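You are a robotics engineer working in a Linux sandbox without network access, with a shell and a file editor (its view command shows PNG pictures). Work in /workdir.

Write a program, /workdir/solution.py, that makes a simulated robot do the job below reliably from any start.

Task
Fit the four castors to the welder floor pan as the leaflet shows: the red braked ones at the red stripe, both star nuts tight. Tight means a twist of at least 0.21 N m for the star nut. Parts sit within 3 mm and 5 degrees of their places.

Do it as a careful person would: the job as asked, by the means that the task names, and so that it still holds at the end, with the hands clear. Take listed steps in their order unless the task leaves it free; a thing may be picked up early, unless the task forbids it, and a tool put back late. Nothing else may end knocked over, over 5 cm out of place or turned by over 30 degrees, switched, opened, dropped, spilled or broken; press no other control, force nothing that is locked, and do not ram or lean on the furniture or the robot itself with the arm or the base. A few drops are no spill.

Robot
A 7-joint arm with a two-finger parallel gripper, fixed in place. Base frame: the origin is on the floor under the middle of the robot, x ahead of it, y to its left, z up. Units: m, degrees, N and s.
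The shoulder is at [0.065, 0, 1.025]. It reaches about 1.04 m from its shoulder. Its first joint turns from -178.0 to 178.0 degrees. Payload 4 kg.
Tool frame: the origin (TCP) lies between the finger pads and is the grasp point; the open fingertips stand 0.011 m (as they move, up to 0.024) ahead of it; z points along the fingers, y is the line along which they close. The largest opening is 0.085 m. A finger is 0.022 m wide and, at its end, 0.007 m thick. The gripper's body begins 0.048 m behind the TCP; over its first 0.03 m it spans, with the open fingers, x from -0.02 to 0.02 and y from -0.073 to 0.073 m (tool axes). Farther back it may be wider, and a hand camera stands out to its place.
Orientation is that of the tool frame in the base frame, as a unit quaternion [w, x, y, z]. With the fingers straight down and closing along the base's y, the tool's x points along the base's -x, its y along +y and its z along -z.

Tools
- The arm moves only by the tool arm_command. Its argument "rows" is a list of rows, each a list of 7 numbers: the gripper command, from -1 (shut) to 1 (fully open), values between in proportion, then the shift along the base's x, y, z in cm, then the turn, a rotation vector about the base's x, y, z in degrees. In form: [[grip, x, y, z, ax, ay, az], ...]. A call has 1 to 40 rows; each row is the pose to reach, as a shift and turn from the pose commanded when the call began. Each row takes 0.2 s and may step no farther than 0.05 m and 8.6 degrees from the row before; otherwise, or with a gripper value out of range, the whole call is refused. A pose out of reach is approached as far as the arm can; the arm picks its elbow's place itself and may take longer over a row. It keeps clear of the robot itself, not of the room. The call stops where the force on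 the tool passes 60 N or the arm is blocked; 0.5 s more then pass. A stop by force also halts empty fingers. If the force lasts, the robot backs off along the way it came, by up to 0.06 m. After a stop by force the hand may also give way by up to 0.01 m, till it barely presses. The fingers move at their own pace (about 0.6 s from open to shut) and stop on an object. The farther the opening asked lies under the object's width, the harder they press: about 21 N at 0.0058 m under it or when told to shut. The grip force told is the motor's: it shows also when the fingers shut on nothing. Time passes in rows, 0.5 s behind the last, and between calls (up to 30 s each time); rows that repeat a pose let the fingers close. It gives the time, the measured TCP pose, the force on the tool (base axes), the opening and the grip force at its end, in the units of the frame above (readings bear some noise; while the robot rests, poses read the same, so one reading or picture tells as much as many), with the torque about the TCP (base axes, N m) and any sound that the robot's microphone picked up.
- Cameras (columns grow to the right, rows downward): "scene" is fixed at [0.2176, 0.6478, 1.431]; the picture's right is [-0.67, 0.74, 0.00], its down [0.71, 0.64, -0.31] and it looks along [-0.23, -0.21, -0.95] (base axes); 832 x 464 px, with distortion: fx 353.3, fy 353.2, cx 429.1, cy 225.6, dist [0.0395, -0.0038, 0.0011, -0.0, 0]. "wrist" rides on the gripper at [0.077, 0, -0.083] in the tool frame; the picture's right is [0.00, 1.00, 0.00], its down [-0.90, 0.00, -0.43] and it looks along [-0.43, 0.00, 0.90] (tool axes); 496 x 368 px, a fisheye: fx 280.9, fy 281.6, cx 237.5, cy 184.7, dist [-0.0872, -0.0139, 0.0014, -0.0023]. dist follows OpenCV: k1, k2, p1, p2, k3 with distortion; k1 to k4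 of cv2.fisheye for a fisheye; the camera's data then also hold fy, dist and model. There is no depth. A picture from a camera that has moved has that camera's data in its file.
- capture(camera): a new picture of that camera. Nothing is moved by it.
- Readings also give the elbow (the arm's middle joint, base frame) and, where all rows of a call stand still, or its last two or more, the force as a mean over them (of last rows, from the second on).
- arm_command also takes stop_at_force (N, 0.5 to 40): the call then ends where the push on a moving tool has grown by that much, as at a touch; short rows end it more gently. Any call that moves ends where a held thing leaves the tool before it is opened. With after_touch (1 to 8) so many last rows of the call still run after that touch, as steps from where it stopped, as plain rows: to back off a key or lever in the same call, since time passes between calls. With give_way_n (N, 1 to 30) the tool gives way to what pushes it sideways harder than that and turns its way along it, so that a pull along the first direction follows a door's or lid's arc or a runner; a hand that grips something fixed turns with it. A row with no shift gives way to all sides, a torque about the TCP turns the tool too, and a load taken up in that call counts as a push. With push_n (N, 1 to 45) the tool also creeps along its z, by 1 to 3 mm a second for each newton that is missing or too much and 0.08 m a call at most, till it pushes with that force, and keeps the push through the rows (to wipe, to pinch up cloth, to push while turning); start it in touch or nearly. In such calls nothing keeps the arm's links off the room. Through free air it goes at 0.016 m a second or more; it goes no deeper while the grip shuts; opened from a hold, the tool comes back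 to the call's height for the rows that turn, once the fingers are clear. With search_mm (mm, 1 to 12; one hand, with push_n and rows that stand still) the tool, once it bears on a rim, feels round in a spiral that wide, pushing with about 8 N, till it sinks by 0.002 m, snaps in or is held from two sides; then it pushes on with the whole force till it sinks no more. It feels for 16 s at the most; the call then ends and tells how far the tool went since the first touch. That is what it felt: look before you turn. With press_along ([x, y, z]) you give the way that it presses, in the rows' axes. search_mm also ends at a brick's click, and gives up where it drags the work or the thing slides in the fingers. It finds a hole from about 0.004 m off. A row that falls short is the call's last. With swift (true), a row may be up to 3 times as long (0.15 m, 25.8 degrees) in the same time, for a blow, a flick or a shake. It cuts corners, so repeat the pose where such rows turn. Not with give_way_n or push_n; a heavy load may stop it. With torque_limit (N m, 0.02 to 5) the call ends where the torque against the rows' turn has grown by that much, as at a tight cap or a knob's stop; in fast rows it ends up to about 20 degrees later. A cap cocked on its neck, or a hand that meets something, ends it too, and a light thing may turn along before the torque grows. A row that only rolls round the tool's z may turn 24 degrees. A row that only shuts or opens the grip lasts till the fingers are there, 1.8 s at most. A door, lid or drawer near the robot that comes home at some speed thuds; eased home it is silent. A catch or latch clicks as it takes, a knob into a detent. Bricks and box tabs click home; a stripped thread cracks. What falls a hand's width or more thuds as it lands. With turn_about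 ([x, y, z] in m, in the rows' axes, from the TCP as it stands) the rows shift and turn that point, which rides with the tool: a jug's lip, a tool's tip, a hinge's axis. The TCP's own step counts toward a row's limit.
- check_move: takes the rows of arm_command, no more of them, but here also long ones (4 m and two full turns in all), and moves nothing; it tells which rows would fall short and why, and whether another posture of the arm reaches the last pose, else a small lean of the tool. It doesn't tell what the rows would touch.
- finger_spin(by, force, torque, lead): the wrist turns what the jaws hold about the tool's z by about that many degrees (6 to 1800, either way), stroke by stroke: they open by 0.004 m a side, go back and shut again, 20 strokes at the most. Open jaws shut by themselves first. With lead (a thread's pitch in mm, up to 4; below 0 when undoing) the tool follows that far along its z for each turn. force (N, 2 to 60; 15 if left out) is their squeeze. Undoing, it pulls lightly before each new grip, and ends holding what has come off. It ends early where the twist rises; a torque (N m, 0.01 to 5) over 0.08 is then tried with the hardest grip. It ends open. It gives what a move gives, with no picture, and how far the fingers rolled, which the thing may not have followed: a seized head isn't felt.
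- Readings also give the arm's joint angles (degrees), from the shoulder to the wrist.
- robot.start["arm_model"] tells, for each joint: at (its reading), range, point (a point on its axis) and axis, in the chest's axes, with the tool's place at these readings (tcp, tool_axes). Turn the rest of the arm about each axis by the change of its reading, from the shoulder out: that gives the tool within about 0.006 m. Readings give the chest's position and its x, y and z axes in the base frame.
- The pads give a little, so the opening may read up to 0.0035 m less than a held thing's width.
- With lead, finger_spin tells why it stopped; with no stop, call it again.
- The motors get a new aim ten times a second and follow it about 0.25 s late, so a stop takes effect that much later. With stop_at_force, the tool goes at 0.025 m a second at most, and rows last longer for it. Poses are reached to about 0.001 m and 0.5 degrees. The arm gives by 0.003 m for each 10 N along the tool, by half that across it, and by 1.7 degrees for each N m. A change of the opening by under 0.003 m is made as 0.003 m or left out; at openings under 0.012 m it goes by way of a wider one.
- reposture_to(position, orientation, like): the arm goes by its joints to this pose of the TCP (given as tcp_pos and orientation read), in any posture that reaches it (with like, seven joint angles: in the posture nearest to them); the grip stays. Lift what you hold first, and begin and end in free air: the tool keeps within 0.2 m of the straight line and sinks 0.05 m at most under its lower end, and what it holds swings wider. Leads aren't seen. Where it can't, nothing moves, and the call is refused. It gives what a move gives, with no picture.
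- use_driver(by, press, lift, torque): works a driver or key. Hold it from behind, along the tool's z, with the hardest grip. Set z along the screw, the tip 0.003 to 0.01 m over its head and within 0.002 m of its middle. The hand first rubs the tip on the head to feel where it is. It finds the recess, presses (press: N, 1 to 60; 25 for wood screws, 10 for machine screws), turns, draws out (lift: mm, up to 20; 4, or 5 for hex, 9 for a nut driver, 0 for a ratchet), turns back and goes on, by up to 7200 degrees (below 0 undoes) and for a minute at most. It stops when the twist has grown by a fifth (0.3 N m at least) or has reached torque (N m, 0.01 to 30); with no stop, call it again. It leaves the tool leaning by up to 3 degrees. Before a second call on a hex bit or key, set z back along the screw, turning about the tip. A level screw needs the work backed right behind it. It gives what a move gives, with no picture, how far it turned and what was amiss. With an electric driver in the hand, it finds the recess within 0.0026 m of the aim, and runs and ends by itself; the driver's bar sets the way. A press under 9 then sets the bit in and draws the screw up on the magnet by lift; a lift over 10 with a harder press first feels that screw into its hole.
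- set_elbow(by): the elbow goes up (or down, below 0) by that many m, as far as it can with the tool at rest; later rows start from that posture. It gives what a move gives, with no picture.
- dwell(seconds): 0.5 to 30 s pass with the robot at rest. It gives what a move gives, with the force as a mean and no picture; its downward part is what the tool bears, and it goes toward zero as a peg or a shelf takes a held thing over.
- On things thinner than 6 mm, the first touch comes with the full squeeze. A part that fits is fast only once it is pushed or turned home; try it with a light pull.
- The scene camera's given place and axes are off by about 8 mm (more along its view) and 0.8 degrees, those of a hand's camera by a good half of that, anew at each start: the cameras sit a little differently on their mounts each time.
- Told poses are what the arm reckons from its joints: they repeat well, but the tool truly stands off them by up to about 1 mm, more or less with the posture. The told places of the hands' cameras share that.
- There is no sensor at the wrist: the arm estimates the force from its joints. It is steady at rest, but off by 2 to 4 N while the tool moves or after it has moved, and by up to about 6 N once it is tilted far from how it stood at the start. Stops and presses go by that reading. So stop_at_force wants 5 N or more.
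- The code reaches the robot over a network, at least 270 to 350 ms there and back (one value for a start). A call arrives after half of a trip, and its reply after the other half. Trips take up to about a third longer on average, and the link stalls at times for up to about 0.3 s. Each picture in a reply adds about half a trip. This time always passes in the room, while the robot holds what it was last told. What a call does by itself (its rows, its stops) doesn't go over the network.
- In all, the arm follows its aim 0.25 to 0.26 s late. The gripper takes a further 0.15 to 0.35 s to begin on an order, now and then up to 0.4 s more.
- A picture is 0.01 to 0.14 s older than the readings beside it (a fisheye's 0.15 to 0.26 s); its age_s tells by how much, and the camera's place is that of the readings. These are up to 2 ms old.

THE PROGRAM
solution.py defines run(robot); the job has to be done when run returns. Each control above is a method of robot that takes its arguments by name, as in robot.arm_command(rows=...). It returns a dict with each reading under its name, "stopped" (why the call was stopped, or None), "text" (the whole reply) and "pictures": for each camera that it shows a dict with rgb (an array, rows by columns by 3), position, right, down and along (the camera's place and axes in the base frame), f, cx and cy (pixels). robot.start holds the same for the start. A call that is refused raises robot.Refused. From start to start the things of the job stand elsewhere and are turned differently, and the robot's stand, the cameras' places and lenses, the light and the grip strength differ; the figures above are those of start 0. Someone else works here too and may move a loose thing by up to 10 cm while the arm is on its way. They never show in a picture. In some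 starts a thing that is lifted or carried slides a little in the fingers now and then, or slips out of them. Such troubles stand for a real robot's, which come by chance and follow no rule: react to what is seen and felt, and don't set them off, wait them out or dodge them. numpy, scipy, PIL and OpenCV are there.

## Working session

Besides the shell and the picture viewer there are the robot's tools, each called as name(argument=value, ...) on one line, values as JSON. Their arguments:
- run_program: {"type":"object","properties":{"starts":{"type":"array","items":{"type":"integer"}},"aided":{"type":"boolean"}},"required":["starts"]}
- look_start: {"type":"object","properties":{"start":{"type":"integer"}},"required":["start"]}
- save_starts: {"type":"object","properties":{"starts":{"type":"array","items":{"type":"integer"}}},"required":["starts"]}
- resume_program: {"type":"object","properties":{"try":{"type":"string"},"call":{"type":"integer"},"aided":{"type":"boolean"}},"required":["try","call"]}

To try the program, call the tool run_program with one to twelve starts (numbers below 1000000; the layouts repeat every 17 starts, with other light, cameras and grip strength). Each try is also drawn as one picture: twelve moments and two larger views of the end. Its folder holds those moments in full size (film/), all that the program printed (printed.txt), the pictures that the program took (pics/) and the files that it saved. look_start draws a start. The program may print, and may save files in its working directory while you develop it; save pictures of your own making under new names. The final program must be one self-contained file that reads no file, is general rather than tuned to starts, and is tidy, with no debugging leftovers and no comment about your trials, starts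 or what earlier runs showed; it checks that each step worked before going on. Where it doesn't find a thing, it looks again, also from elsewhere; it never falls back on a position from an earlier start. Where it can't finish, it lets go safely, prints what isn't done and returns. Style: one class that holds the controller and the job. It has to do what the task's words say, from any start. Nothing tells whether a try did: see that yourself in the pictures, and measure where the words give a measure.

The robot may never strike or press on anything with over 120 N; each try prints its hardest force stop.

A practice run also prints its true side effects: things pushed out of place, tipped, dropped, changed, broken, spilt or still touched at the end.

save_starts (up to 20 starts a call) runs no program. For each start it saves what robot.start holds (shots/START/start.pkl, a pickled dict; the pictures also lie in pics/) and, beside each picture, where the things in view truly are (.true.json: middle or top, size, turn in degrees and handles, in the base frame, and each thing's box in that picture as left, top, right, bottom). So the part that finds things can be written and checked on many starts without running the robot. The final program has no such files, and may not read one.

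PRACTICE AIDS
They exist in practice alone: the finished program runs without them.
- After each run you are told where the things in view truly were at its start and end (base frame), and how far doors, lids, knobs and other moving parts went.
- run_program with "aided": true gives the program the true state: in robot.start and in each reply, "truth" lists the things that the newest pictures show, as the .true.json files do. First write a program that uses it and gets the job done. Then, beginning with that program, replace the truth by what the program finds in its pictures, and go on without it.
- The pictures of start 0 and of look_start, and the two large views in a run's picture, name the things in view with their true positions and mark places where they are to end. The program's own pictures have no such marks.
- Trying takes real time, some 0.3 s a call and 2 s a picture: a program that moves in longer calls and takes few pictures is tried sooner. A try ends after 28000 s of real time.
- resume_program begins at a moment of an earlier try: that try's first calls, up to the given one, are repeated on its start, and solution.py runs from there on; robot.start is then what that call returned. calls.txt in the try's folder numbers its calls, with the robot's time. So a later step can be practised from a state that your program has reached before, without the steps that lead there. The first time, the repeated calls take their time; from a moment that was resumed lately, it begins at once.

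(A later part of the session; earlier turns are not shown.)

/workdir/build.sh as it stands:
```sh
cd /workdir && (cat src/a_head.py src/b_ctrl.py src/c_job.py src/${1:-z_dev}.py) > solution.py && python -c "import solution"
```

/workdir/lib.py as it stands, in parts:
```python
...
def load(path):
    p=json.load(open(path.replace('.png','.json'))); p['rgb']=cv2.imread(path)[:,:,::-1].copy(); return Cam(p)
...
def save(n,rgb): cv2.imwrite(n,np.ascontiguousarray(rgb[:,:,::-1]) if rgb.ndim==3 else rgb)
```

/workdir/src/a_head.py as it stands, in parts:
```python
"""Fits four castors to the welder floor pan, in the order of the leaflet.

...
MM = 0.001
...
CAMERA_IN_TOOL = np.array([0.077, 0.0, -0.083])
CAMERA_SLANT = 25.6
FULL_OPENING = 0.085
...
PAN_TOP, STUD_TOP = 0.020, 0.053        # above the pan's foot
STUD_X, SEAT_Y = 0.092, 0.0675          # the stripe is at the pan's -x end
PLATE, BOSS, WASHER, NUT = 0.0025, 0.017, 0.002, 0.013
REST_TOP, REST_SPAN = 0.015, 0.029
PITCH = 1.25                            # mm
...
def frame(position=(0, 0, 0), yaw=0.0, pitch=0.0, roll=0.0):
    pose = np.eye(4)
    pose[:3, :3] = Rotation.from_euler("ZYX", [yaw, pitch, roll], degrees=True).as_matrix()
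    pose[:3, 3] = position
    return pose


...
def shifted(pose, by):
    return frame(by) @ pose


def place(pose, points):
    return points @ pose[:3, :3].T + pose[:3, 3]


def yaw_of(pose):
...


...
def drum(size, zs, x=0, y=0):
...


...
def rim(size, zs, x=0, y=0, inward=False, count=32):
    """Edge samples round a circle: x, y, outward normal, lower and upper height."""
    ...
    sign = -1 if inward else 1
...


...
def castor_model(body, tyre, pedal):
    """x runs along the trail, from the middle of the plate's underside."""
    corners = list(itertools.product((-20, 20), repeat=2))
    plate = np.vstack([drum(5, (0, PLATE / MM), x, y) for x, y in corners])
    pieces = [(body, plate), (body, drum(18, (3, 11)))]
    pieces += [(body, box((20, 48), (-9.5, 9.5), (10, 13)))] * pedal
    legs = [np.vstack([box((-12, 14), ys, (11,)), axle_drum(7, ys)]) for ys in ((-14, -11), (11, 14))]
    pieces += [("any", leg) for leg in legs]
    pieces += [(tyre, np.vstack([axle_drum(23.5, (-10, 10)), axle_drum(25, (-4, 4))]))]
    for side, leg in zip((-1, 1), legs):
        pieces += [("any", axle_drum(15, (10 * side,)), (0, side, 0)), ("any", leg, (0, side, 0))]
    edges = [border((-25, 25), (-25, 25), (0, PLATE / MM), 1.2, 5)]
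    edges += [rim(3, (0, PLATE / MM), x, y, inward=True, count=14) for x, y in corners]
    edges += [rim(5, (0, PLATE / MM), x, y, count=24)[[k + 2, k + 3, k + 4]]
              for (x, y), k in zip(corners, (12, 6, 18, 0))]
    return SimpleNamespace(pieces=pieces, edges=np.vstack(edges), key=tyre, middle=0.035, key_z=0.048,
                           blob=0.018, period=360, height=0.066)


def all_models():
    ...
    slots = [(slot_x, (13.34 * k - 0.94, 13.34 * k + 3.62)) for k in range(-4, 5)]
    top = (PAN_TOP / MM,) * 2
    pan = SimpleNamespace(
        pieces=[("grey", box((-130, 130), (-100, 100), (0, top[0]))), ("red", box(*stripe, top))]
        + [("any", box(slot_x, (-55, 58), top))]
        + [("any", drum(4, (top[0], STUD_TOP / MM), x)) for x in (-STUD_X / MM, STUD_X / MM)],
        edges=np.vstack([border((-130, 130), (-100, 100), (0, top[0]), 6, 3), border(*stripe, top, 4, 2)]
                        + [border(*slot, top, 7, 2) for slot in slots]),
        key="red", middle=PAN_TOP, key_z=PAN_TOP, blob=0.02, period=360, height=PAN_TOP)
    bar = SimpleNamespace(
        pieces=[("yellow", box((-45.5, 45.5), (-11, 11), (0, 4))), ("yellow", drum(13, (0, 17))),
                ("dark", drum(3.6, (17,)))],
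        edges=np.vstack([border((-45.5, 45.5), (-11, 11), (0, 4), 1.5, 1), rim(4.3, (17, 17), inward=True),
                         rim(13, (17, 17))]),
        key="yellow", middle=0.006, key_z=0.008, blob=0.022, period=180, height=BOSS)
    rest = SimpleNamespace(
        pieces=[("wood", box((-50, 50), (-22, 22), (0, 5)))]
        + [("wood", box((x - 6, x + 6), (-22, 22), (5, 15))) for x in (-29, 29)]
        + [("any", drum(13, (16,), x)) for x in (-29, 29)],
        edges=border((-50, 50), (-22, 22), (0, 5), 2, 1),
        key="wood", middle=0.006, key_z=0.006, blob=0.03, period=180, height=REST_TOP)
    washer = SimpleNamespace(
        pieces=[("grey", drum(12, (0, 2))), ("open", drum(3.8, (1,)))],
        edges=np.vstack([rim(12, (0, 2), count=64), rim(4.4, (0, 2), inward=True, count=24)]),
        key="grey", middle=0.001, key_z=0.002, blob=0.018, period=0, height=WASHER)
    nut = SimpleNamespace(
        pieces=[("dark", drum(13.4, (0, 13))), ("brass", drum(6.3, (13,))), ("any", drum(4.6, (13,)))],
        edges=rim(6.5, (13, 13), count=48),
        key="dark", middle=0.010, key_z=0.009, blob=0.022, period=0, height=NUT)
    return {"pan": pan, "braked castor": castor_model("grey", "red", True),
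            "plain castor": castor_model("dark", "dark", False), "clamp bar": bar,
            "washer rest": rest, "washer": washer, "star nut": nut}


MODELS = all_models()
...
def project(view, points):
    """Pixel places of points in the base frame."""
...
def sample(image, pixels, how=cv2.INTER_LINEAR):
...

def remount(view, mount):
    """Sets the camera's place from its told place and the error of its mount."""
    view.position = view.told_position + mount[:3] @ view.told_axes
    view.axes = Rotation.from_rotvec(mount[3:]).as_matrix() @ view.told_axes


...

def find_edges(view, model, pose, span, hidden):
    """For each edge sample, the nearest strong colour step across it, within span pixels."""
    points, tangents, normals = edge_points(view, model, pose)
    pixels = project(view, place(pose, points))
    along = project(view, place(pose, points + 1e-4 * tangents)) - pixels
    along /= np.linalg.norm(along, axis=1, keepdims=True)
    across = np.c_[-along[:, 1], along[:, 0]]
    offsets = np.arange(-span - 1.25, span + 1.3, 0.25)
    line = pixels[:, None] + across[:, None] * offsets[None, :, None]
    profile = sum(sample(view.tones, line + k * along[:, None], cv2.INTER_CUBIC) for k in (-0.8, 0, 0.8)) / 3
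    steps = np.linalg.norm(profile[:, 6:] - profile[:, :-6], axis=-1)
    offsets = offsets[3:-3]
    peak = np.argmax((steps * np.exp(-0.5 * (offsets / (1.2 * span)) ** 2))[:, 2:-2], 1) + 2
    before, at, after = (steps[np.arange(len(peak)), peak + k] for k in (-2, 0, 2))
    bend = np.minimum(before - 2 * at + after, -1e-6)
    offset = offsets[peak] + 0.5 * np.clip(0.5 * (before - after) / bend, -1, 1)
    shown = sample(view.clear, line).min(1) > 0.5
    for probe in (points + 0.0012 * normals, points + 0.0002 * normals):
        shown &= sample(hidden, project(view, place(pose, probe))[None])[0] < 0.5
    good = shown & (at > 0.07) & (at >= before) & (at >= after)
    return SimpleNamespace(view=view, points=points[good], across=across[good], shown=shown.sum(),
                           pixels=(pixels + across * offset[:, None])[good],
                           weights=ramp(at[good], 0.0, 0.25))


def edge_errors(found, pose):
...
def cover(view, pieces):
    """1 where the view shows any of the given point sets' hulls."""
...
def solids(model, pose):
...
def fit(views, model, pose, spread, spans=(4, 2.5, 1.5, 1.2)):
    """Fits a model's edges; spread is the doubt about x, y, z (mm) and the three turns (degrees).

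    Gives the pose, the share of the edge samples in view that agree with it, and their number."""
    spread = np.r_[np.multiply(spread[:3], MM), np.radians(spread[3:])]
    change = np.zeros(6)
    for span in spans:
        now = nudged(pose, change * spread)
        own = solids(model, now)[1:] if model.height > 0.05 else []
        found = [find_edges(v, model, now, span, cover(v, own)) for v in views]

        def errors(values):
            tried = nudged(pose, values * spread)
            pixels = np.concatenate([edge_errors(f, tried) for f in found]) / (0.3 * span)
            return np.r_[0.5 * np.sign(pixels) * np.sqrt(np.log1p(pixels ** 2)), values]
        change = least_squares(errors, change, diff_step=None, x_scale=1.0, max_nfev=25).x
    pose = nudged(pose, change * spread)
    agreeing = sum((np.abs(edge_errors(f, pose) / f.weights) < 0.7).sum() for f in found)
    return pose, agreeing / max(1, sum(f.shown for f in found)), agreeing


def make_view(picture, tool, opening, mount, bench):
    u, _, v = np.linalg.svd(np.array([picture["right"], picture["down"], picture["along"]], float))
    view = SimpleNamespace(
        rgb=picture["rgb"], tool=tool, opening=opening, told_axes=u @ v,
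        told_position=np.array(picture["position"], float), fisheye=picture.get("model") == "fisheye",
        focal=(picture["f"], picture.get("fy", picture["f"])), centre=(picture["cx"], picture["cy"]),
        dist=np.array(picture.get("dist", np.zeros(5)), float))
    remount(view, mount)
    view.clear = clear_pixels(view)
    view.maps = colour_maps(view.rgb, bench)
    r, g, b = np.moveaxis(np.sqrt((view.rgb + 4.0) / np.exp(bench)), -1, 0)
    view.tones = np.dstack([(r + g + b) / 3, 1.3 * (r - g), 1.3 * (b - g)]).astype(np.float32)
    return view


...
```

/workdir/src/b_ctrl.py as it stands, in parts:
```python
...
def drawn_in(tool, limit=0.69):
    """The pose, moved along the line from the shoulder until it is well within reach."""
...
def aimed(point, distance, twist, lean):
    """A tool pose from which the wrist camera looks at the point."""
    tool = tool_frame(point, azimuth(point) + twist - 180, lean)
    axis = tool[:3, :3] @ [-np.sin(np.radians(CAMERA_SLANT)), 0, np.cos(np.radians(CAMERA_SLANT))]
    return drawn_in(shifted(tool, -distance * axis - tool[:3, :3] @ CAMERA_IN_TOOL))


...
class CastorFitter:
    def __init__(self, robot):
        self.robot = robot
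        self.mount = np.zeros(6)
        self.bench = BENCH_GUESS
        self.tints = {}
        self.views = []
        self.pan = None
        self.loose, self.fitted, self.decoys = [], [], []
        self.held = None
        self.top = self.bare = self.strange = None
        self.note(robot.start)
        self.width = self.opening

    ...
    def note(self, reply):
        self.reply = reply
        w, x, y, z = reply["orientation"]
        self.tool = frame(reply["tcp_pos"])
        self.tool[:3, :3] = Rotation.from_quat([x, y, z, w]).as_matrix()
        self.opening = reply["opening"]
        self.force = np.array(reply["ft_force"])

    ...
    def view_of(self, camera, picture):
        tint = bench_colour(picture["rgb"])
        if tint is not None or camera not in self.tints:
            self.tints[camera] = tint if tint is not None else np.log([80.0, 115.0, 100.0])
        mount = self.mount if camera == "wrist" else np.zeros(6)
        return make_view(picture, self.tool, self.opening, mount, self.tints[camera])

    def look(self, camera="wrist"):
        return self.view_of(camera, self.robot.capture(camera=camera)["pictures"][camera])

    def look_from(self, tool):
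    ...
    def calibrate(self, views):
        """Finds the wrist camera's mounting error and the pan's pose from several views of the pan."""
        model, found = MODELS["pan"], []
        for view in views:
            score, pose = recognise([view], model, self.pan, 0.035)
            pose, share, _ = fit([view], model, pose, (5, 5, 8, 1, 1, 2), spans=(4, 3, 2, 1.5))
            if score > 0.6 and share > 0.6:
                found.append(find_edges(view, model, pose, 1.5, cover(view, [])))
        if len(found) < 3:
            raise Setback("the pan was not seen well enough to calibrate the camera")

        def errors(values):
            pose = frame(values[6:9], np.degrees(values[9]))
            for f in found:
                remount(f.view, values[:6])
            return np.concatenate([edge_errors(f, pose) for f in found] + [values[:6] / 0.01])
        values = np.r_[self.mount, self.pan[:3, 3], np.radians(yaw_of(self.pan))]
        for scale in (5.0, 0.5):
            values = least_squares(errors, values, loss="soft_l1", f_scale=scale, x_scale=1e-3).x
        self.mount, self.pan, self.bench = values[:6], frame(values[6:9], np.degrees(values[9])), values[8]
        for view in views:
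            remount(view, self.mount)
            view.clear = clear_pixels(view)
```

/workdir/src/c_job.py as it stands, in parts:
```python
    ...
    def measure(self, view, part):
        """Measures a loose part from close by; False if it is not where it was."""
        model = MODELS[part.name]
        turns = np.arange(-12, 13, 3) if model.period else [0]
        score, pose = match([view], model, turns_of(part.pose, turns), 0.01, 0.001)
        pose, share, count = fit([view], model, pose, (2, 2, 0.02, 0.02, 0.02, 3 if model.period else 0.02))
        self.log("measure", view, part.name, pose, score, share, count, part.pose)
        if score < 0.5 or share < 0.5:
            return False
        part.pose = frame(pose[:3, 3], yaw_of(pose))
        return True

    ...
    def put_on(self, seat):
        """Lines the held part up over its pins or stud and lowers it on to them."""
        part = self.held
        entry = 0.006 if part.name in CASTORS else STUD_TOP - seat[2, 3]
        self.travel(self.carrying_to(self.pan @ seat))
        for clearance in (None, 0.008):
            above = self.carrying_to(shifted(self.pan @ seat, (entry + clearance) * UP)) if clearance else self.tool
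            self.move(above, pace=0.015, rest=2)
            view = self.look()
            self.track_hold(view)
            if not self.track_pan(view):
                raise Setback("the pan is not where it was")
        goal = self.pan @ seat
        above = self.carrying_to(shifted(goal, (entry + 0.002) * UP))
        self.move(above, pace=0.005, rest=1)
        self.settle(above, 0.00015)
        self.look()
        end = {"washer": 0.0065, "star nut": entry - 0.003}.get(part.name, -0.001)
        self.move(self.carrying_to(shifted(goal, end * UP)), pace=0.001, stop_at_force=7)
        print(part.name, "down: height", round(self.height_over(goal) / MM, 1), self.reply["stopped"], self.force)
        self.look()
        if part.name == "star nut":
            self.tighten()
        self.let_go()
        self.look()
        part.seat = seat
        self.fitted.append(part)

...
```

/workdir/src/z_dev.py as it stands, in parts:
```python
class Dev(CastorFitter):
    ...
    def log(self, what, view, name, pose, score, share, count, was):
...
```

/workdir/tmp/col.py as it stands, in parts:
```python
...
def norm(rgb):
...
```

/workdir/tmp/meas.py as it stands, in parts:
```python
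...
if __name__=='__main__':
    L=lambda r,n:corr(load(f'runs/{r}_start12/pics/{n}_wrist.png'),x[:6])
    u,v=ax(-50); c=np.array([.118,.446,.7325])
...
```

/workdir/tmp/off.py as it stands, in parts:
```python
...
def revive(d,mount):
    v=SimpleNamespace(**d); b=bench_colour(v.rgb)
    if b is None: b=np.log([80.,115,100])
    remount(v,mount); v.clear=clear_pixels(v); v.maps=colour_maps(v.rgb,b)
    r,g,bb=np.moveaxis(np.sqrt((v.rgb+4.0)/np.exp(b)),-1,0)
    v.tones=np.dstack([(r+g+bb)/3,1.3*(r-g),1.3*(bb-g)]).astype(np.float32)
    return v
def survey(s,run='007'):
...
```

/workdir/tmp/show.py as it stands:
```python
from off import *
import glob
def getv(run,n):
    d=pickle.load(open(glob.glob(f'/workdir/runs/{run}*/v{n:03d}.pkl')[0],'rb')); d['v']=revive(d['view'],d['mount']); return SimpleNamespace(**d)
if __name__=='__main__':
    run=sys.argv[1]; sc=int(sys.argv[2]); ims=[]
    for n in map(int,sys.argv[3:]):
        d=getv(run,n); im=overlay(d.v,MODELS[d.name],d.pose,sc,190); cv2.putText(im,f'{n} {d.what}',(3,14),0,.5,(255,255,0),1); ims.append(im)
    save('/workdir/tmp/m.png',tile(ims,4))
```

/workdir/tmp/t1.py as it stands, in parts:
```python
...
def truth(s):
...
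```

View /workdir/tmp/m.png

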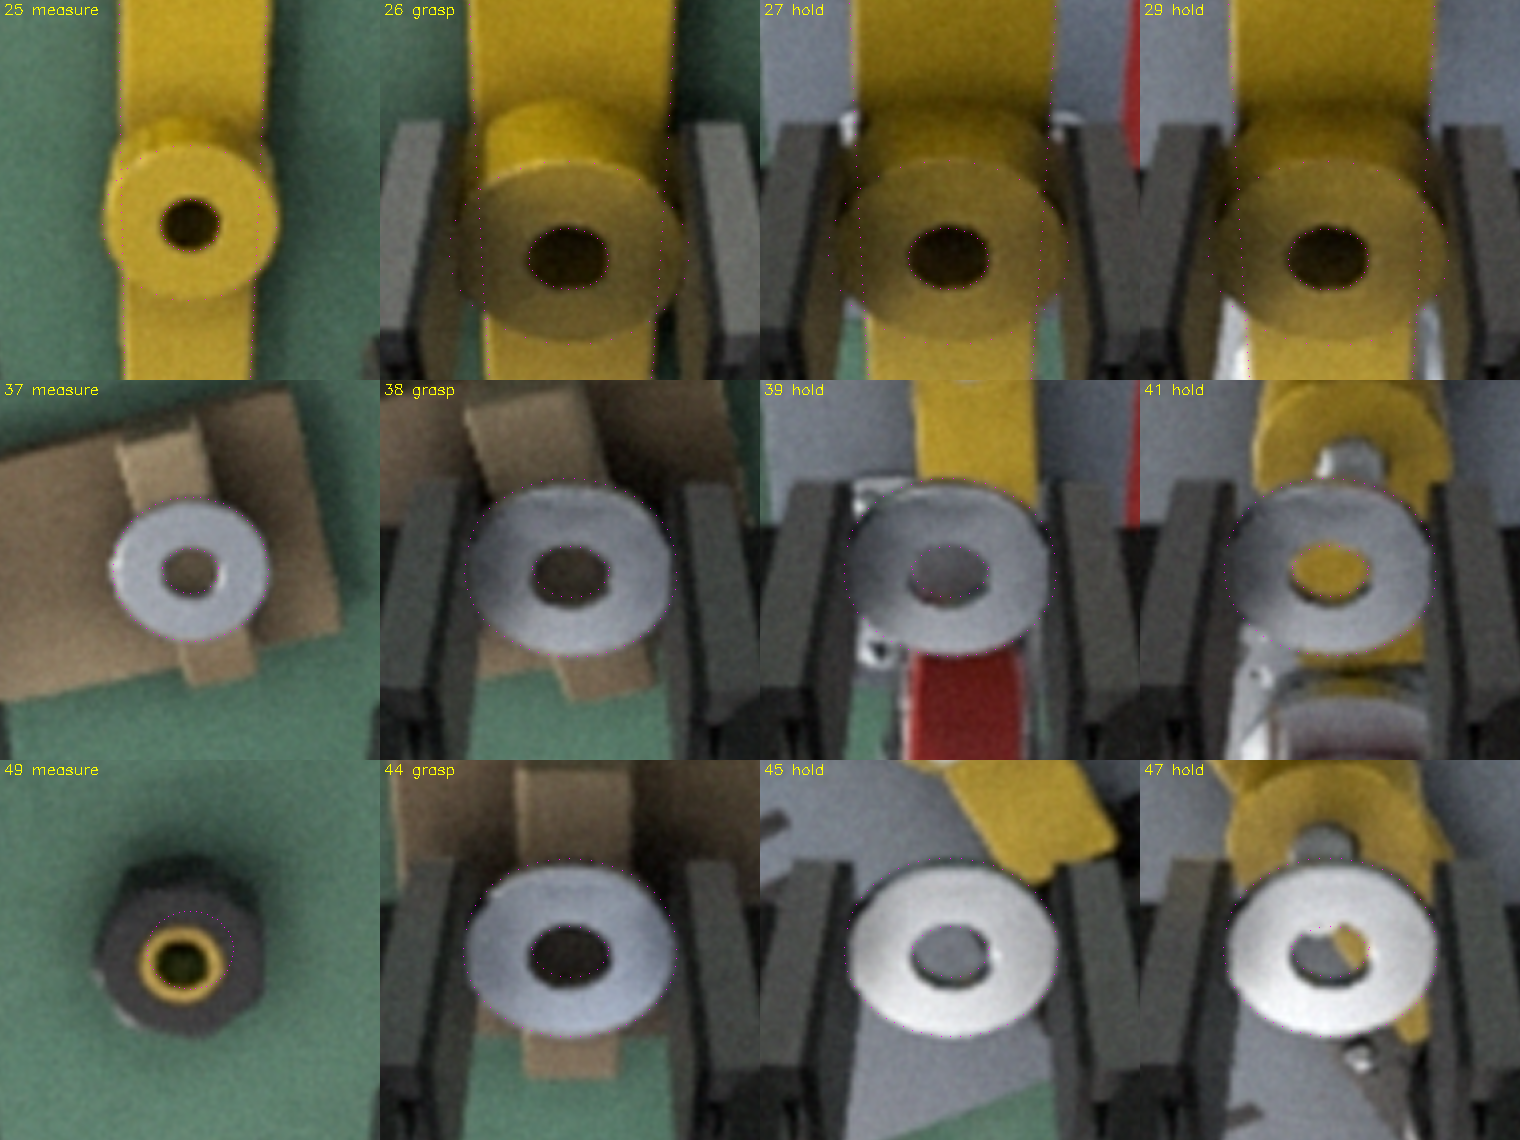

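```bash
cd /workdir && cat > tmp/t7.py <<'EOF'
from show import *
np.set_printoptions(suppress=True,linewidth=150)
for n in (1,2,3,5,7,8,9,11,25,26,27,29,31,32,33,35):
    d=getv('008_start1',n); v=d.v; I=np.linalg.inv(v.tool)
    print(n,d.what,(1000*place(I,v.told_position)).round(2),(v.told_axes@v.tool[:3,:3]).round(4)[[0,2]].ravel())
print(v.tool[:3,3],v.told_position)
EOF
python tmp/t7.py; sed -n 30,62p runs/008_start1/calls.txt | cut -c1-200
```

```text
1 measure [ 76.05  -0.2  -83.01] [-0.0007  1.      0.0002 -0.4308 -0.0005  0.9024]
2 grasp [ 75.76  -0.39 -82.99] [-0.0005  1.     -0.0007 -0.4298  0.0004  0.9029]
3 hold [ 76.17  -0.6  -83.11] [ 0.0005  1.     -0.0016 -0.4307  0.0016  0.9025]
5 hold [ 76.01  -0.51 -83.28] [-0.0013  1.     -0.0005 -0.4291 -0.0001  0.9032]
7 measure [ 76.23  -0.77 -83.19] [-0.0016  1.     -0.0011 -0.4303  0.0003  0.9027]
8 grasp [ 76.27  -0.68 -82.99] [-0.0004  1.     -0.0017 -0.4307  0.0013  0.9025]
9 hold [ 77.8    0.37 -83.04] [-0.0006  1.      0.0019 -0.4301 -0.0019  0.9028]
11 hold [ 77.88   0.58 -83.24] [-0.0007  1.      0.0016 -0.4303 -0.0017  0.9027]
25 measure [ 76.65  -0.98 -83.73] [-0.0008  1.     -0.0021 -0.4305  0.0015  0.9026]
26 grasp [ 76.41  -1.1  -83.29] [-0.0012  1.     -0.0019 -0.4299  0.0012  0.9029]
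27 hold [ 75.75  -0.41 -83.05] [-0.002   1.     -0.0016 -0.4301  0.0006  0.9028]
29 hold [ 75.78  -0.47 -83.13] [-0.0014  1.     -0.0017 -0.4292  0.0009  0.9032]
31 measure [ 77.29  -0.62 -82.58] [-0.0018  1.     -0.0004 -0.4314 -0.0005  0.9022]
32 grasp [ 77.31  -0.96 -83.11] [-0.0011  1.     -0.0002 -0.4305 -0.0003  0.9026]
33 hold [ 75.98  -0.3  -83.52] [ 0.0006  1.      0.0004 -0.4291 -0.0001  0.9033]
35 hold [ 76.39  -0.54 -83.12] [-0.0011  1.     -0.0008 -0.4302  0.0002  0.9027]
[0.3713 0.4428 0.8205] [0.4169 0.4833 0.9155]
30 92.2 s arm_command
31 92.6 s capture
32 94.6 s arm_command
33 96.1 s arm_command
34 99.0 s arm_command
35 100.4 s arm_command
36 100.8 s capture
37 104.6 s arm_command
38 105.0 s capture
39 108.0 s arm_command
40 109.3 s arm_command
41 110.5 s arm_command
42 111.8 s arm_command
43 112.2 s capture
44 115.1 s arm_command
45 115.5 s capture
46 117.2 s arm_command
47 118.2 s arm_command
48 120.3 s arm_command
49 120.7 s capture
50 122.1 s arm_command
51 124.0 s arm_command
52 125.5 s arm_command
53 125.8 s capture
54 127.9 s arm_command
55 130.8 s arm_command
56 132.0 s arm_command
57 133.3 s arm_command
58 134.5 s arm_command
59 136.5 s arm_command
60 137.8 s arm_command
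61 138.1 s capture
62 140.2 s arm_command
```

```bash
cd /workdir && cat > tmp/t8.py <<'EOF'
from off import *
np.set_printoptions(suppress=True,linewidth=170)
model=MODELS['pan']; sl=np.radians(25.5)
AX=np.array([[0,1,0],[-np.cos(sl),0,-np.sin(sl)],[-np.sin(sl),0,np.cos(sl)]])
for s in range(12):
    mount,pan,views=survey(s); t=[t for t in truth(s) if t['name']=='welder floor pan'][0]
    found=[]
    for view in views:
        pose,share,n=fit([view],model,pan,(5,5,8,1,1,2),spans=(4,3,2,1.5))
        found.append(find_edges(view,model,pose,1.5,cover(view,[])))
    D=np.array([1000*(v.told_position-place(v.tool,CAMERA_IN_TOOL)) for v in views])
    print(s,'cam-tool',D.mean(0).round(1),'sd',D.std(0).round(1),end=' ')
    for mode in (0,1):
        if mode:
            for v in views: v.told_position=place(v.tool,CAMERA_IN_TOOL); v.told_axes=AX@v.tool[:3,:3].T
        def errors(values):
            pose=frame(values[6:9],np.degrees(values[9]))
            for f in found: remount(f.view,values[:6])
            return np.concatenate([edge_errors(f,pose) for f in found]+[values[:6]/0.01])
        values=np.r_[mount,pan[:3,3],np.radians(yaw_of(pan))]
        for scale in (5.,.5): values=least_squares(errors,values,loss='soft_l1',f_scale=scale,x_scale=1e-3).x
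        e=errors(values)
        print('|',(1000*(values[6:9]-[*t['centre'][:2],.73])).round(1),'res',np.mean(np.minimum(abs(e),1)).round(3),end=' ')
    print()
EOF
python tmp/t8.py; cat runs/008_start1/pics/031_wrist.json
```

```text
0 cam-tool [ 0.9 -0.2  0. ] sd [0.3 0.1 0.2] | [ 2.9 -1.   1.1] res 0.255 | [ 1.4 -0.4  1.3] res 0.256 
1 cam-tool [-1.1 -0.4 -0. ] sd [0.3 0.2 0.3] | [-0.8 -1.3  1.2] res 0.25 | [-0.1 -0.8  1.2] res 0.269 
2 cam-tool [-0.3 -1.  -0.1] sd [0.2 0.2 0.2] | [ 0.1 -0.8  0.6] res 0.231 | [ 0.1  0.3 -0.5] res 0.249 
3 cam-tool [ 0.2 -1.2 -0. ] sd [0.2 0.2 0.1] | [ 0.1 -0.6  0.1] res 0.175 | [0.  0.6 0.2] res 0.206 
4 cam-tool [ 0.2 -0.9  0.1] sd [0.2 0.3 0.2] | [ 0.2 -1.8  0.1] res 0.171 | [-0.4 -0.7 -0.8] res 0.2 
5 cam-tool [-0.9 -0.4  0.1] sd [0.2 0.2 0.2] | [-1.4  0.4  0.2] res 0.245 | [-0.7  0.6 -0.3] res 0.265 
6 cam-tool [-0.7  1.1 -0. ] sd [0.2 0.2 0.2] | [-1.2  2.   0.4] res 0.249 | [-0.7  0.3 -0.5] res 0.264 
7 cam-tool [ 0.6 -1.  -0.1] sd [0.2 0.2 0.3] | [ 0.5 -1.5  0.5] res 0.225 | [ 0.  -0.2  0.1] res 0.213 
8 cam-tool [0.2 1.2 0. ] sd [0.2 0.2 0.2] | [-0.3  0.1  0.7] res 0.274 | [-0.4 -1.1  0.5] res 0.282 
9 cam-tool [ 1.1 -0.3 -0.1] sd [0.4 0.2 0.2] | [1.4 0.1 0.7] res 0.202 | [0.4 0.2 0.8] res 0.253 
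10 cam-tool [0.8 0.1 0.1] sd [0.3 0.5 0.3] | [ 0.4 -0.5  0.4] res 0.282 | [-0.4 -0.6  0.3] res 0.377 
11 cam-tool [-1.3 -0.3  0. ] sd [0.3 0.2 0.2] | [ 0.  -0.6  0.3] res 0.194 | [ 1.2 -0.4 -0.5] res 0.222 cat: runs/008_start1/pics/031_wrist.json: No such file or directory
```

```bash
cd /workdir && cat > tmp/t9.py <<'EOF'
from show import *
import os
run='runs/008_start1'
def pic(run,name,mount):
    p=json.load(open(f'{run}/pics/{name}.json')); p['rgb']=cv2.imread(f'{run}/pics/{name}.png')[:,:,::-1].copy()
    return make_view(p,np.eye(4),0.03,mount,np.log([80.,115,100]))
def crop(v,pts,centre,sc=6,half=190,label=''):
    im=cv2.resize(v.rgb,None,fx=sc,fy=sc,interpolation=cv2.INTER_CUBIC)
    for x,y in (project(v,pts)+.5)*sc-.5: cv2.circle(im,(int(round(x)),int(round(y))),1,(255,0,255),-1)
    c=(project(v,centre)+.5)*sc-.5; im=cv2.getRectSubPix(im,(2*half,2*half),(float(round(c[0]))-.5,float(round(c[1]))-.5)); cv2.putText(im,label,(3,14),0,.5,(255,255,0),1); return im
if __name__=='__main__':
    names=sorted(f[:-4] for f in os.listdir(run+'/pics') if f.endswith('wrist.png')); print(names[9:])
    ims=[]
    for n in (4,6,10,16,22,28,30,34):
        d=getv('008_start1',n); pan=d.pose
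        x=min((-92,92),key=lambda x:np.linalg.norm(place(pan,np.array([x*MM,0,0]))-d.v.tool[:3,3]))
        if n in (28,30,34,16): x=-x
        pts=place(pan,drum(4,(20,53),x)); ims.append(crop(d.v,pts,pts.mean(0),label=str(n)))
    for n,k in ((42,0),(48,0)):
        d=getv('008_start1',n); pan=d.pose
        i=[j for j,nm in enumerate(names) if np.allclose(json.load(open(f'{run}/pics/{nm}.json'))['position'],d.v.told_position)][0]
        x=min((-92,92),key=lambda x:np.linalg.norm(place(pan,np.array([x*MM,0,0]))-d.v.tool[:3,3])); pts=place(pan,drum(4,(53,),x))
        for j in (2,3): ims.append(crop(pic(run,names[i+j],d.mount),pts,pts.mean(0),label=names[i+j]))
    save('tmp/m.png',tile(ims,4))
EOF
python tmp/t9.py | cut -c1-100
```

```text
['030_wrist', '041_wrist', '047_wrist', '050_wrist', '056_wrist', '058_wrist', '063_wrist', '068_wri
```

View /workdir/tmp/m.png

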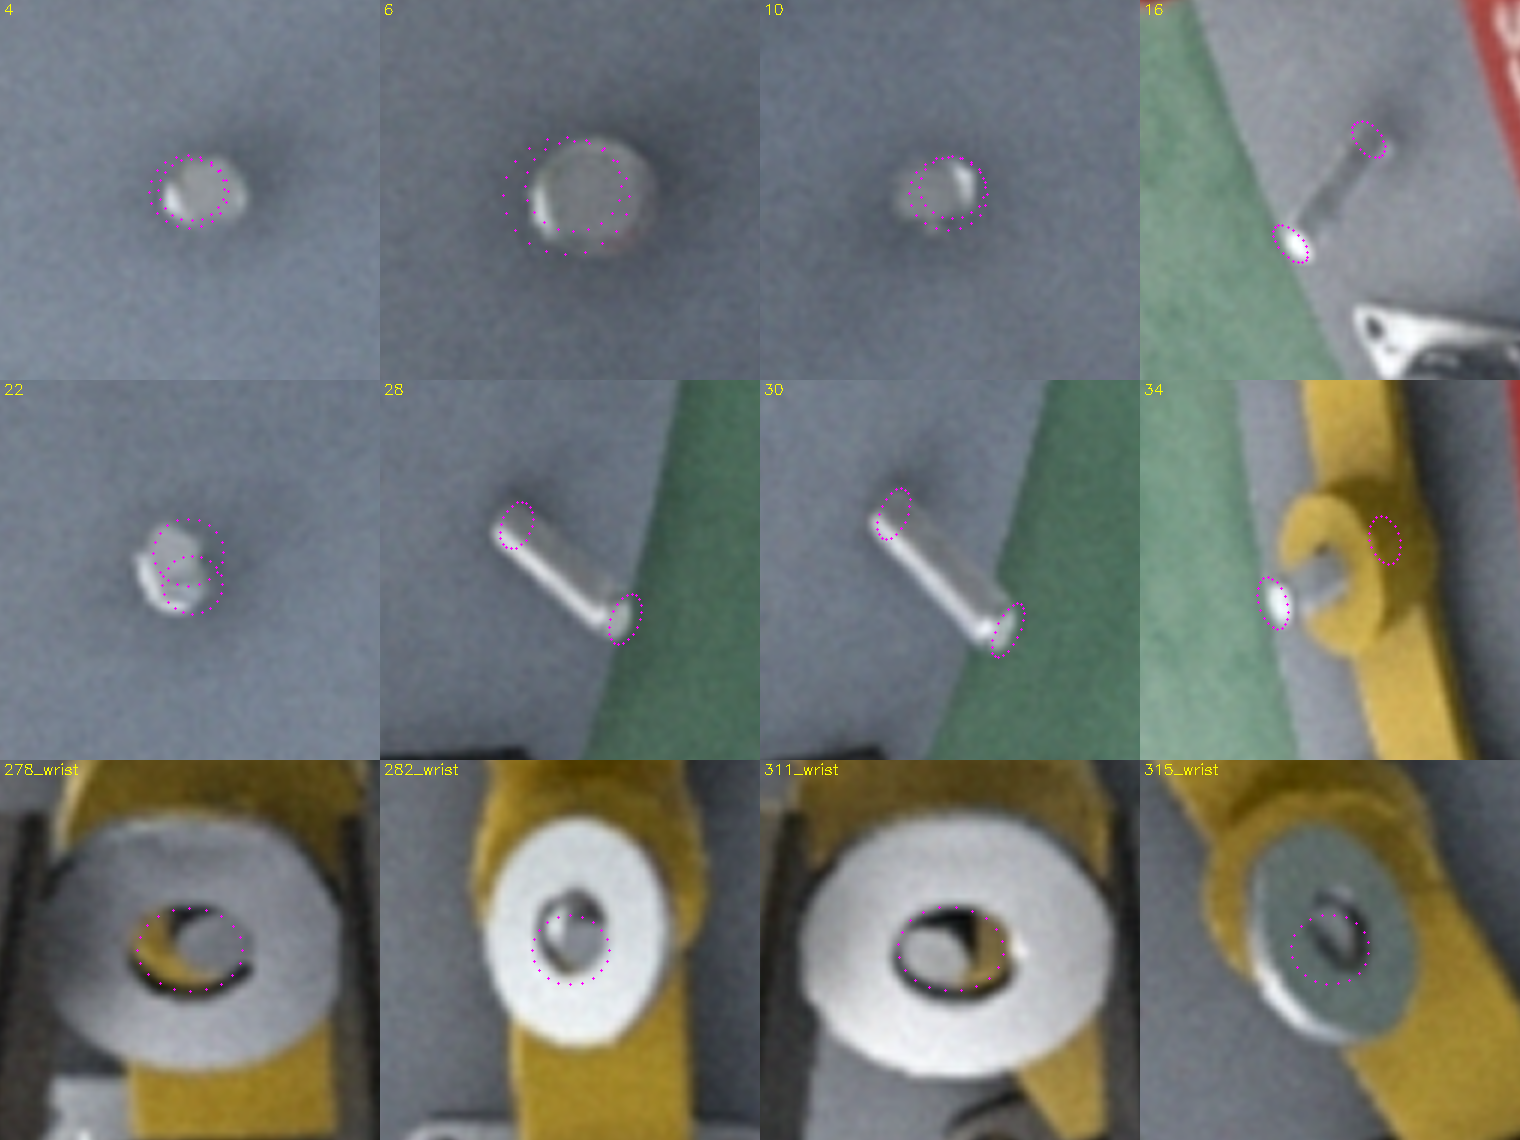

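```bash
cd /workdir && python - <<'EOF'
a=open('src/a_head.py').read()
a=a.replace('STUD_X, SEAT_Y = 0.092, 0.0675          #','STUD_X, SEAT_Y = 0.090, 0.066           #').replace('CAMERA_SLANT = 25.6','CAMERA_AXES = Rotation.from_euler("zy", [90, -25.5], degrees=True).as_matrix().T')
a=a.replace('edges=rim(6.5, (13, 13), count=48),','edges=np.vstack([rim(6.5, (13, 13), count=40), rim(4.2, (13, 13), inward=True, count=24)]),')
a=a.replace('blob=0.018, period=360, height=0.066)','blob=0.018, period=360, height=0.066, screens=slice(1, None))')
a=a.replace('period=360, height=PAN_TOP)','period=360, height=PAN_TOP, screens=slice(3, 5))')
a=a.replace('period=180, height=BOSS)','period=180, height=BOSS, screens=slice(1, 2))')
for h in ('REST_TOP','WASHER','NUT'): a=a.replace(f'height={h})',f'height={h}, screens=slice(0))')
a=a.replace('''        own = solids(model, now)[1:] if model.height > 0.05 else []
        found = [find_edges(v, model, now, span, cover(v, own)) for v in views]
''','''        found = [find_edges(view, model, now, span) for view in views]
''')
a=a.replace('def find_edges(view, model, pose, span, hidden):','def find_edges(view, model, pose, span):')
a=a.replace('''    for probe in (points + 0.0012 * normals, points + 0.0002 * normals):
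        shown &= sample(hidden, project(view, place(pose, probe))[None])[0] < 0.5
''','''    for screen in solids(model, pose)[model.screens]:
        higher = screen[:, 2].max() - pose[2, 3] > points[:, 2] + 0.002
        for probe in (points + 0.0012 * normals, points + 0.0002 * normals):
            shown &= ~higher | (sample(cover(view, [screen]), project(view, place(pose, probe))[None])[0] < 0.5)
''')
i=a.index('def make_view'); j=a.index('    remount(view, mount)\n    view.clear')
a=a[:i]+'''def make_view(picture, opening, mount, bench):
    """A picture with its camera's data, its colour maps and the tool pose that goes with it."""
    u, _, v = np.linalg.svd(np.array([picture["right"], picture["down"], picture["along"]], float))
    view = SimpleNamespace(
        rgb=picture["rgb"], tool=frame(picture["position"]), opening=opening, told_axes=u @ v,
        told_position=np.array(picture["position"], float), fisheye=picture.get("model") == "fisheye",
        focal=(picture["f"], picture.get("fy", picture["f"])), centre=(picture["cx"], picture["cy"]),
        dist=np.array(picture.get("dist", np.zeros(5)), float))
    view.tool[:3, :3] = view.told_axes.T @ CAMERA_AXES
    view.tool = view.tool @ frame(-CAMERA_IN_TOOL)
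'''+a[j:]
open('src/a_head.py','w').write(a)
b=open('src/b_ctrl.py').read()
b=b.replace('''    axis = tool[:3, :3] @ [-np.sin(np.radians(CAMERA_SLANT)), 0, np.cos(np.radians(CAMERA_SLANT))]
    return drawn_in(shifted(tool, -distance * axis - tool[:3, :3] @ CAMERA_IN_TOOL))''','''    return drawn_in(tool @ frame(-distance * CAMERA_AXES[2] - CAMERA_IN_TOOL))''')
b=b.replace('self.tool = frame(reply["tcp_pos"])','self.tool = frame(reply["tcp_pos"] + self.skew)')
b=b.replace('''        self.mount = np.zeros(6)
''','''        self.mount = np.zeros(6)                # error of the wrist camera's mount
        self.skew = np.zeros(3)                 # from the tool's told place to that which the camera's implies
''')
b=b.replace('make_view(picture, self.tool, self.opening','make_view(picture, self.opening')
b=b.replace('''    def look(self, camera="wrist"):
        return self.view_of(camera, self.robot.capture(camera=camera)["pictures"][camera])
''','''    def look(self):
        reply = self.robot.capture(camera="wrist")
        view = self.view_of("wrist", reply["pictures"]["wrist"])
        self.skew = view.tool[:3, 3] - reply.get("tcp_pos", self.reply["tcp_pos"])
        self.tool = view.tool
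        return view
''')
b=b.replace('find_edges(view, model, pose, 1.5, cover(view, []))','find_edges(view, model, pose, 1.5)')
open('src/b_ctrl.py','w').write(b)
c=open('src/c_job.py').read()
c=c.replace("pose, share, count = fit([view], model, pose, (2, 2, 0.02, 0.02, 0.02, 3 if model.period else 0.02))","pose, share, count = fit([view], model, pose, (2, 2, 0.02, 0.02, 0.02, 3 if model.period else 0.02),\n                                 spans=(2.5, 1.5, 1.2))")
c=c.replace('self.reply["stopped"], self.force)','bool(self.reply["stopped"]), self.force)')
open('src/c_job.py','w').write(c)
EOF
sed -i "s/make_view(p,np.eye(4),0.03/make_view(p,0.03/" tmp/t9.py
sed -i 's/    v=SimpleNamespace(\*\*d); b=/    v=SimpleNamespace(**d); v.tool=frame(v.told_position); v.tool[:3,:3]=v.told_axes.T@CAMERA_AXES; v.tool=v.tool@frame(-CAMERA_IN_TOOL); b=/' tmp/off.py
sh build.sh; cat > tmp/t7.py <<'EOF'
from show import *
np.set_printoptions(suppress=True,linewidth=150)
print(CAMERA_AXES.round(3))
for n in (2,3,5,8,9,11,14,15,17,20,21,23,26,27,29,32,33,35,38,39,41,44,45,47):
    d=getv('008_start1',n); v=d.v; m=MODELS[d.name]
    if d.what=='grasp':
        p,sh,c=fit([v],m,d.pose,(1.5,1.5,.02,.02,.02,2 if m.period else .02),spans=(2.5,1.5,1.2)); H=np.linalg.inv(v.tool)@p; print(); print(d.name,end=' ')
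    else: p,sh,c=fit([v],m,v.tool@H,(1.5,1.5,.02,.02,.02,2 if m.period else .02),spans=(2.5,1.5,1.2))
    h=np.linalg.inv(v.tool)@p; print((1000*h[:3,3]).round(2),'%.1f %.2f'%(yaw_of(np.linalg.inv(H)@h),sh),end=' | ')
EOF
python tmp/t7.py
```

```text
[[ 0.     1.     0.   ]
 [-0.903  0.    -0.431]
 [-0.431  0.     0.903]]

braked castor [ 9.11  0.45 43.04] 0.0 0.86 | [ 8.47  0.35 43.04] -0.6 0.66 | [ 9.6   0.51 43.04] 0.2 0.80 | 
braked castor [ 7.52  0.29 42.84] 0.0 0.83 | [ 7.89  0.58 42.84] 0.5 0.68 | [ 7.99  0.54 42.84] 0.5 0.83 | 
plain castor [-7.26  0.46 43.18] -0.0 0.58 | [-7.33  0.7  43.18] 0.1 0.74 | [-7.07  0.64 43.18] -0.1 0.71 | 
plain castor [-0.31  0.54 43.64] 0.0 0.61 | [ 0.11  0.57 43.75] -0.4 0.64 | [-0.19  0.35 43.67] -0.8 0.58 | 
clamp bar [ 0.17  0.49 26.37] -0.0 0.59 | [ 0.11  0.35 26.37] -0.0 0.76 | [ 0.17  0.45 26.37] 0.3 0.68 | 
clamp bar [-4.06  0.51 27.61] 0.0 0.53 | [-4.25  0.37 27.58] -0.3 0.71 | [-4.29  0.52 27.57] -0.0 0.63 | 
washer [ 0.59  0.54 18.38] 0.0 0.59 | [ 0.47  0.67 18.38] -0.0 0.60 | [ 0.41  0.45 18.38] -0.0 0.69 | 
washer [ 0.72  0.56 17.77] 0.0 0.53 | [ 0.83  0.36 17.77] 0.0 0.85 | [ 0.61  0.31 17.77] -0.0 0.62 | 
```

run_program(starts=[1])

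```text
start 1: the program ran to its end; ended at 968 s after 346 calls; force stops 0; side effects: none; picture: runs/009_start1/film.png
truly, at the start (base frame, m): welder floor pan middle [0.311, 0.513, 0.756], turned -49.0 degrees; braked castor middle [0.438, 0.366, 0.732], turned -150.0 degrees; braked castor middle [0.068, 0.612, 0.732], turned -106.0 degrees; clamp bar middle [0.169, 0.707, 0.739], turned 52.0 degrees; wide washer middle [0.179, 0.387, 0.746], turned -36.0 degrees; plain castor middle [0.242, 0.741, 0.732], turned -124.0 degrees; plain castor middle [0.514, 0.407, 0.732], turned 20.0 degrees; clamp bar middle [0.441, 0.194, 0.739], turned 179.0 degrees; wide washer middle [0.225, 0.353, 0.746], turned -36.0 degrees; star nut middle [0.083, 0.443, 0.736], turned 51.0 degrees; star nut middle [0.388, 0.28, 0.736], turned -24.0 degrees; braked castor wheel middle [0.426, 0.359, 0.771], turned to -0.0 degrees (shut 0.0, open 360.0); braked castor pedal middle [0.408, 0.349, 0.742], turned to -0.0 degrees (shut 0.0, open 24.0); braked castor fork middle [0.434, 0.363, 0.752], turned to 0.0 degrees (shut 0.0, open 360.0); plain castor wheel middle [0.528, 0.412, 0.771], turned to -0.0 degrees (shut 0.0, open 360.0); plain castor fork middle [0.519, 0.409, 0.752], turned to 0.0 degrees (shut 0.0, open 360.0)
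truly, at the end (base frame, m): welder floor pan middle [0.31, 0.514, 0.756], turned -49.0 degrees; braked castor middle [0.201, 0.538, 0.752], turned -139.0 degrees; braked castor middle [0.301, 0.625, 0.752], turned 41.0 degrees; clamp bar middle [0.37, 0.446, 0.76], turned -49.0 degrees; plain castor middle [0.32, 0.402, 0.752], turned -139.0 degrees; plain castor middle [0.419, 0.489, 0.752], turned 41.0 degrees; clamp bar middle [0.252, 0.581, 0.76], turned 131.0 degrees; star nut middle [0.37, 0.446, 0.778], turned 51.0 degrees; star nut middle [0.251, 0.581, 0.778], turned -167.0 degrees; plain castor wheel middle [0.31, 0.393, 0.791], turned to -0.7 degrees (shut 0.0, open 360.0); plain castor wheel middle [0.43, 0.498, 0.791], turned to 1.3 degrees (shut 0.0, open 360.0); plain castor fork middle [0.316, 0.399, 0.772], turned to 0.3 degrees (shut 0.0, open 360.0); plain castor fork middle [0.423, 0.492, 0.772], turned to 1.7 degrees (shut 0.0, open 360.0); braked castor wheel middle [0.311, 0.634, 0.791], turned to -0.1 degrees (shut 0.0, open 360.0); braked castor wheel middle [0.191, 0.529, 0.791], turned to 0.0 degrees (shut 0.0, open 360.0); braked castor fork middle [0.305, 0.628, 0.772], turned to 0.6 degrees (shut 0.0, open 360.0)
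truly, parts that move: braked castor wheel turns from 0 (shut) to 360 (open) degrees: -0 at the start, -0.1 to -0 on the way, -0.1 at the end; braked castor pedal turns from 0 (shut) to 24 (open) degrees: -0 at the start, -0 to -0 on the way, -0 at the end; braked castor fork turns from 0 (shut) to 360 (open) degrees: 0 at the start, -0.8 to 0.9 on the way, 0.6 at the end; plain castor wheel turns from 0 (shut) to 360 (open) degrees: -0 at the start, -0.7 to 1.3 on the way, -0.6 at the end; plain castor fork turns from 0 (shut) to 360 (open) degrees: 0 at the start, 0 to 1.7 on the way, 0.3 at the end; braked castor wheel turns from 0 (shut) to 360 (open) degrees: 0 at the start, 0 to 0 on the way, 0 at the end; braked castor fork turns from 0 (shut) to 360 (open) degrees: -0.7 at the start, -0.7 to -0.7 on the way, -0.7 at the end; braked castor wheel turns from 0 (shut) to 360 (open) degrees: -0 at the start, -0 to -0 on the way, -0 at the end
0.0, 69.4, -27.6, 61.0, -163.2]
elbow: [0.0898, 0.345, 1.2629]
chest position: [0.0002, 0.0, 1.0248]
chest axes: [[1.0, 0.0, 0.0], [0.0, 1.0, 0.0], [0.0, 0.0, 1.0]]
fingers rolled: 890.0
strokes: 6
time_s: 736.2
tcp_pos: [0.2515, 0.5802, 0.8089]
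orientation: [-0.007, 0.976, 0.216, 0.008]
ft_force: [1.0, -1.3, -2.3]
mean force: [0.91, -1.22, -2.34]
ft_torque: [0.16, 0.13, 0.16]
opening: 0.0
grip_force: 24.2
joint angles: [70.7, 52.8, -2.2, 68.2, 2.5, 57.9, -48.5]
elbow: [0.176, 0.3137, 1.28]
chest position: [0.0002, 0.0, 1.0248]
chest axes: [[1.0, 0.0, 0.0], [0.0, 1.0, 0.0], [0.0, 0.0, 1.0]]
fingers rolled: 553.0
strokes: 6
stopped: the grip shut on nothing
star nut cost 1.2 lean 0 twists -43 31 
  55 measure star n sc 0.765 sh 0.78 n 50 d [ 0.3 -0.4 -0. ] -0.0
  56 grasp star n sc 0.028 sh 0.83 n 53 d [-0.2  0.5 -0. ] -0.0
  57 hold star n sc 0.828 sh 0.83 n 53 d [-0. -0. -0.] -0.0
  58 pan pan sc 0.722 sh 0.98 n 246 d [-0.1  0.9 -0.7] -0.1
  59 hold star n sc 0.828 sh 0.83 n 53 d [-0.1  0.  -0. ] -0.0
  60 pan pan sc 0.656 sh 1.00 n 245 d [0.2 0.1 0. ] -0.0
star nut down: height 7.4 False [ 0.6  0.3 -2.6]
time_s: 849.0
tcp_pos: [0.3696, 0.4455, 0.8051]
orientation: [0.006, -0.307, 0.952, -0.002]
ft_force: [0.7, 0.1, -1.0]
mean force: [0.82, 0.12, -0.9]
ft_torque: [-0.21, 0.08, -0.03]
opening: 0.0411
grip_force: 0.0
joint angles: [77.9, 50.7, 40.5, 86.0, -36.4, 56.5, -171.9]
elbow: [0.135, 0.32, 1.2879]
chest position: [0.0002, 0.0, 1.0248]
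chest axes: [[1.0, 0.0, 0.0], [0.0, 1.0, 0.0], [0.0, 0.0, 1.0]]
fingers rolled: 950.0
strokes: 6
time_s: 922.1
tcp_pos: [0.3692, 0.4459, 0.8034]
orientation: [0.007, -0.306, 0.952, -0.006]
ft_force: [0.6, 0.1, -1.8]
mean force: [0.54, 0.0, -1.78]
ft_torque: [-0.13, 0.07, 0.14]
opening: 0.0411
grip_force: 0.1
joint angles: [78.2, 51.1, 40.6, 85.6, -36.0, 56.7, -172.6]
elbow: [0.1341, 0.322, 1.2859]
chest position: [0.0002, 0.0, 1.0248]
chest axes: [[1.0, 0.0, 0.0], [0.0, 1.0, 0.0], [0.0, 0.0, 1.0]]
fingers rolled: 900.0
strokes: 6
time_s: 962.5
tcp_pos: [0.3692, 0.4458, 0.8021]
orientation: [0.001, 0.741, -0.672, 0.009]
ft_force: [1.5, -0.8, -1.1]
mean force: [1.3, -0.73, -1.09]
ft_torque: [0.1, 0.26, 0.16]
opening: 0.0411
grip_force: 0.1
joint angles: [70.3, 48.0, 25.7, 84.7, -22.5, 52.7, -122.7]
elbow: [0.172, 0.2939, 1.3039]
chest position: [0.0002, 0.0, 1.0248]
chest axes: [[1.0, 0.0, 0.0], [0.0, 1.0, 0.0], [0.0, 0.0, 1.0]]
fingers rolled: 322.0
strokes: 4
stopped: the twist at the wrist rose to the torque asked for
```

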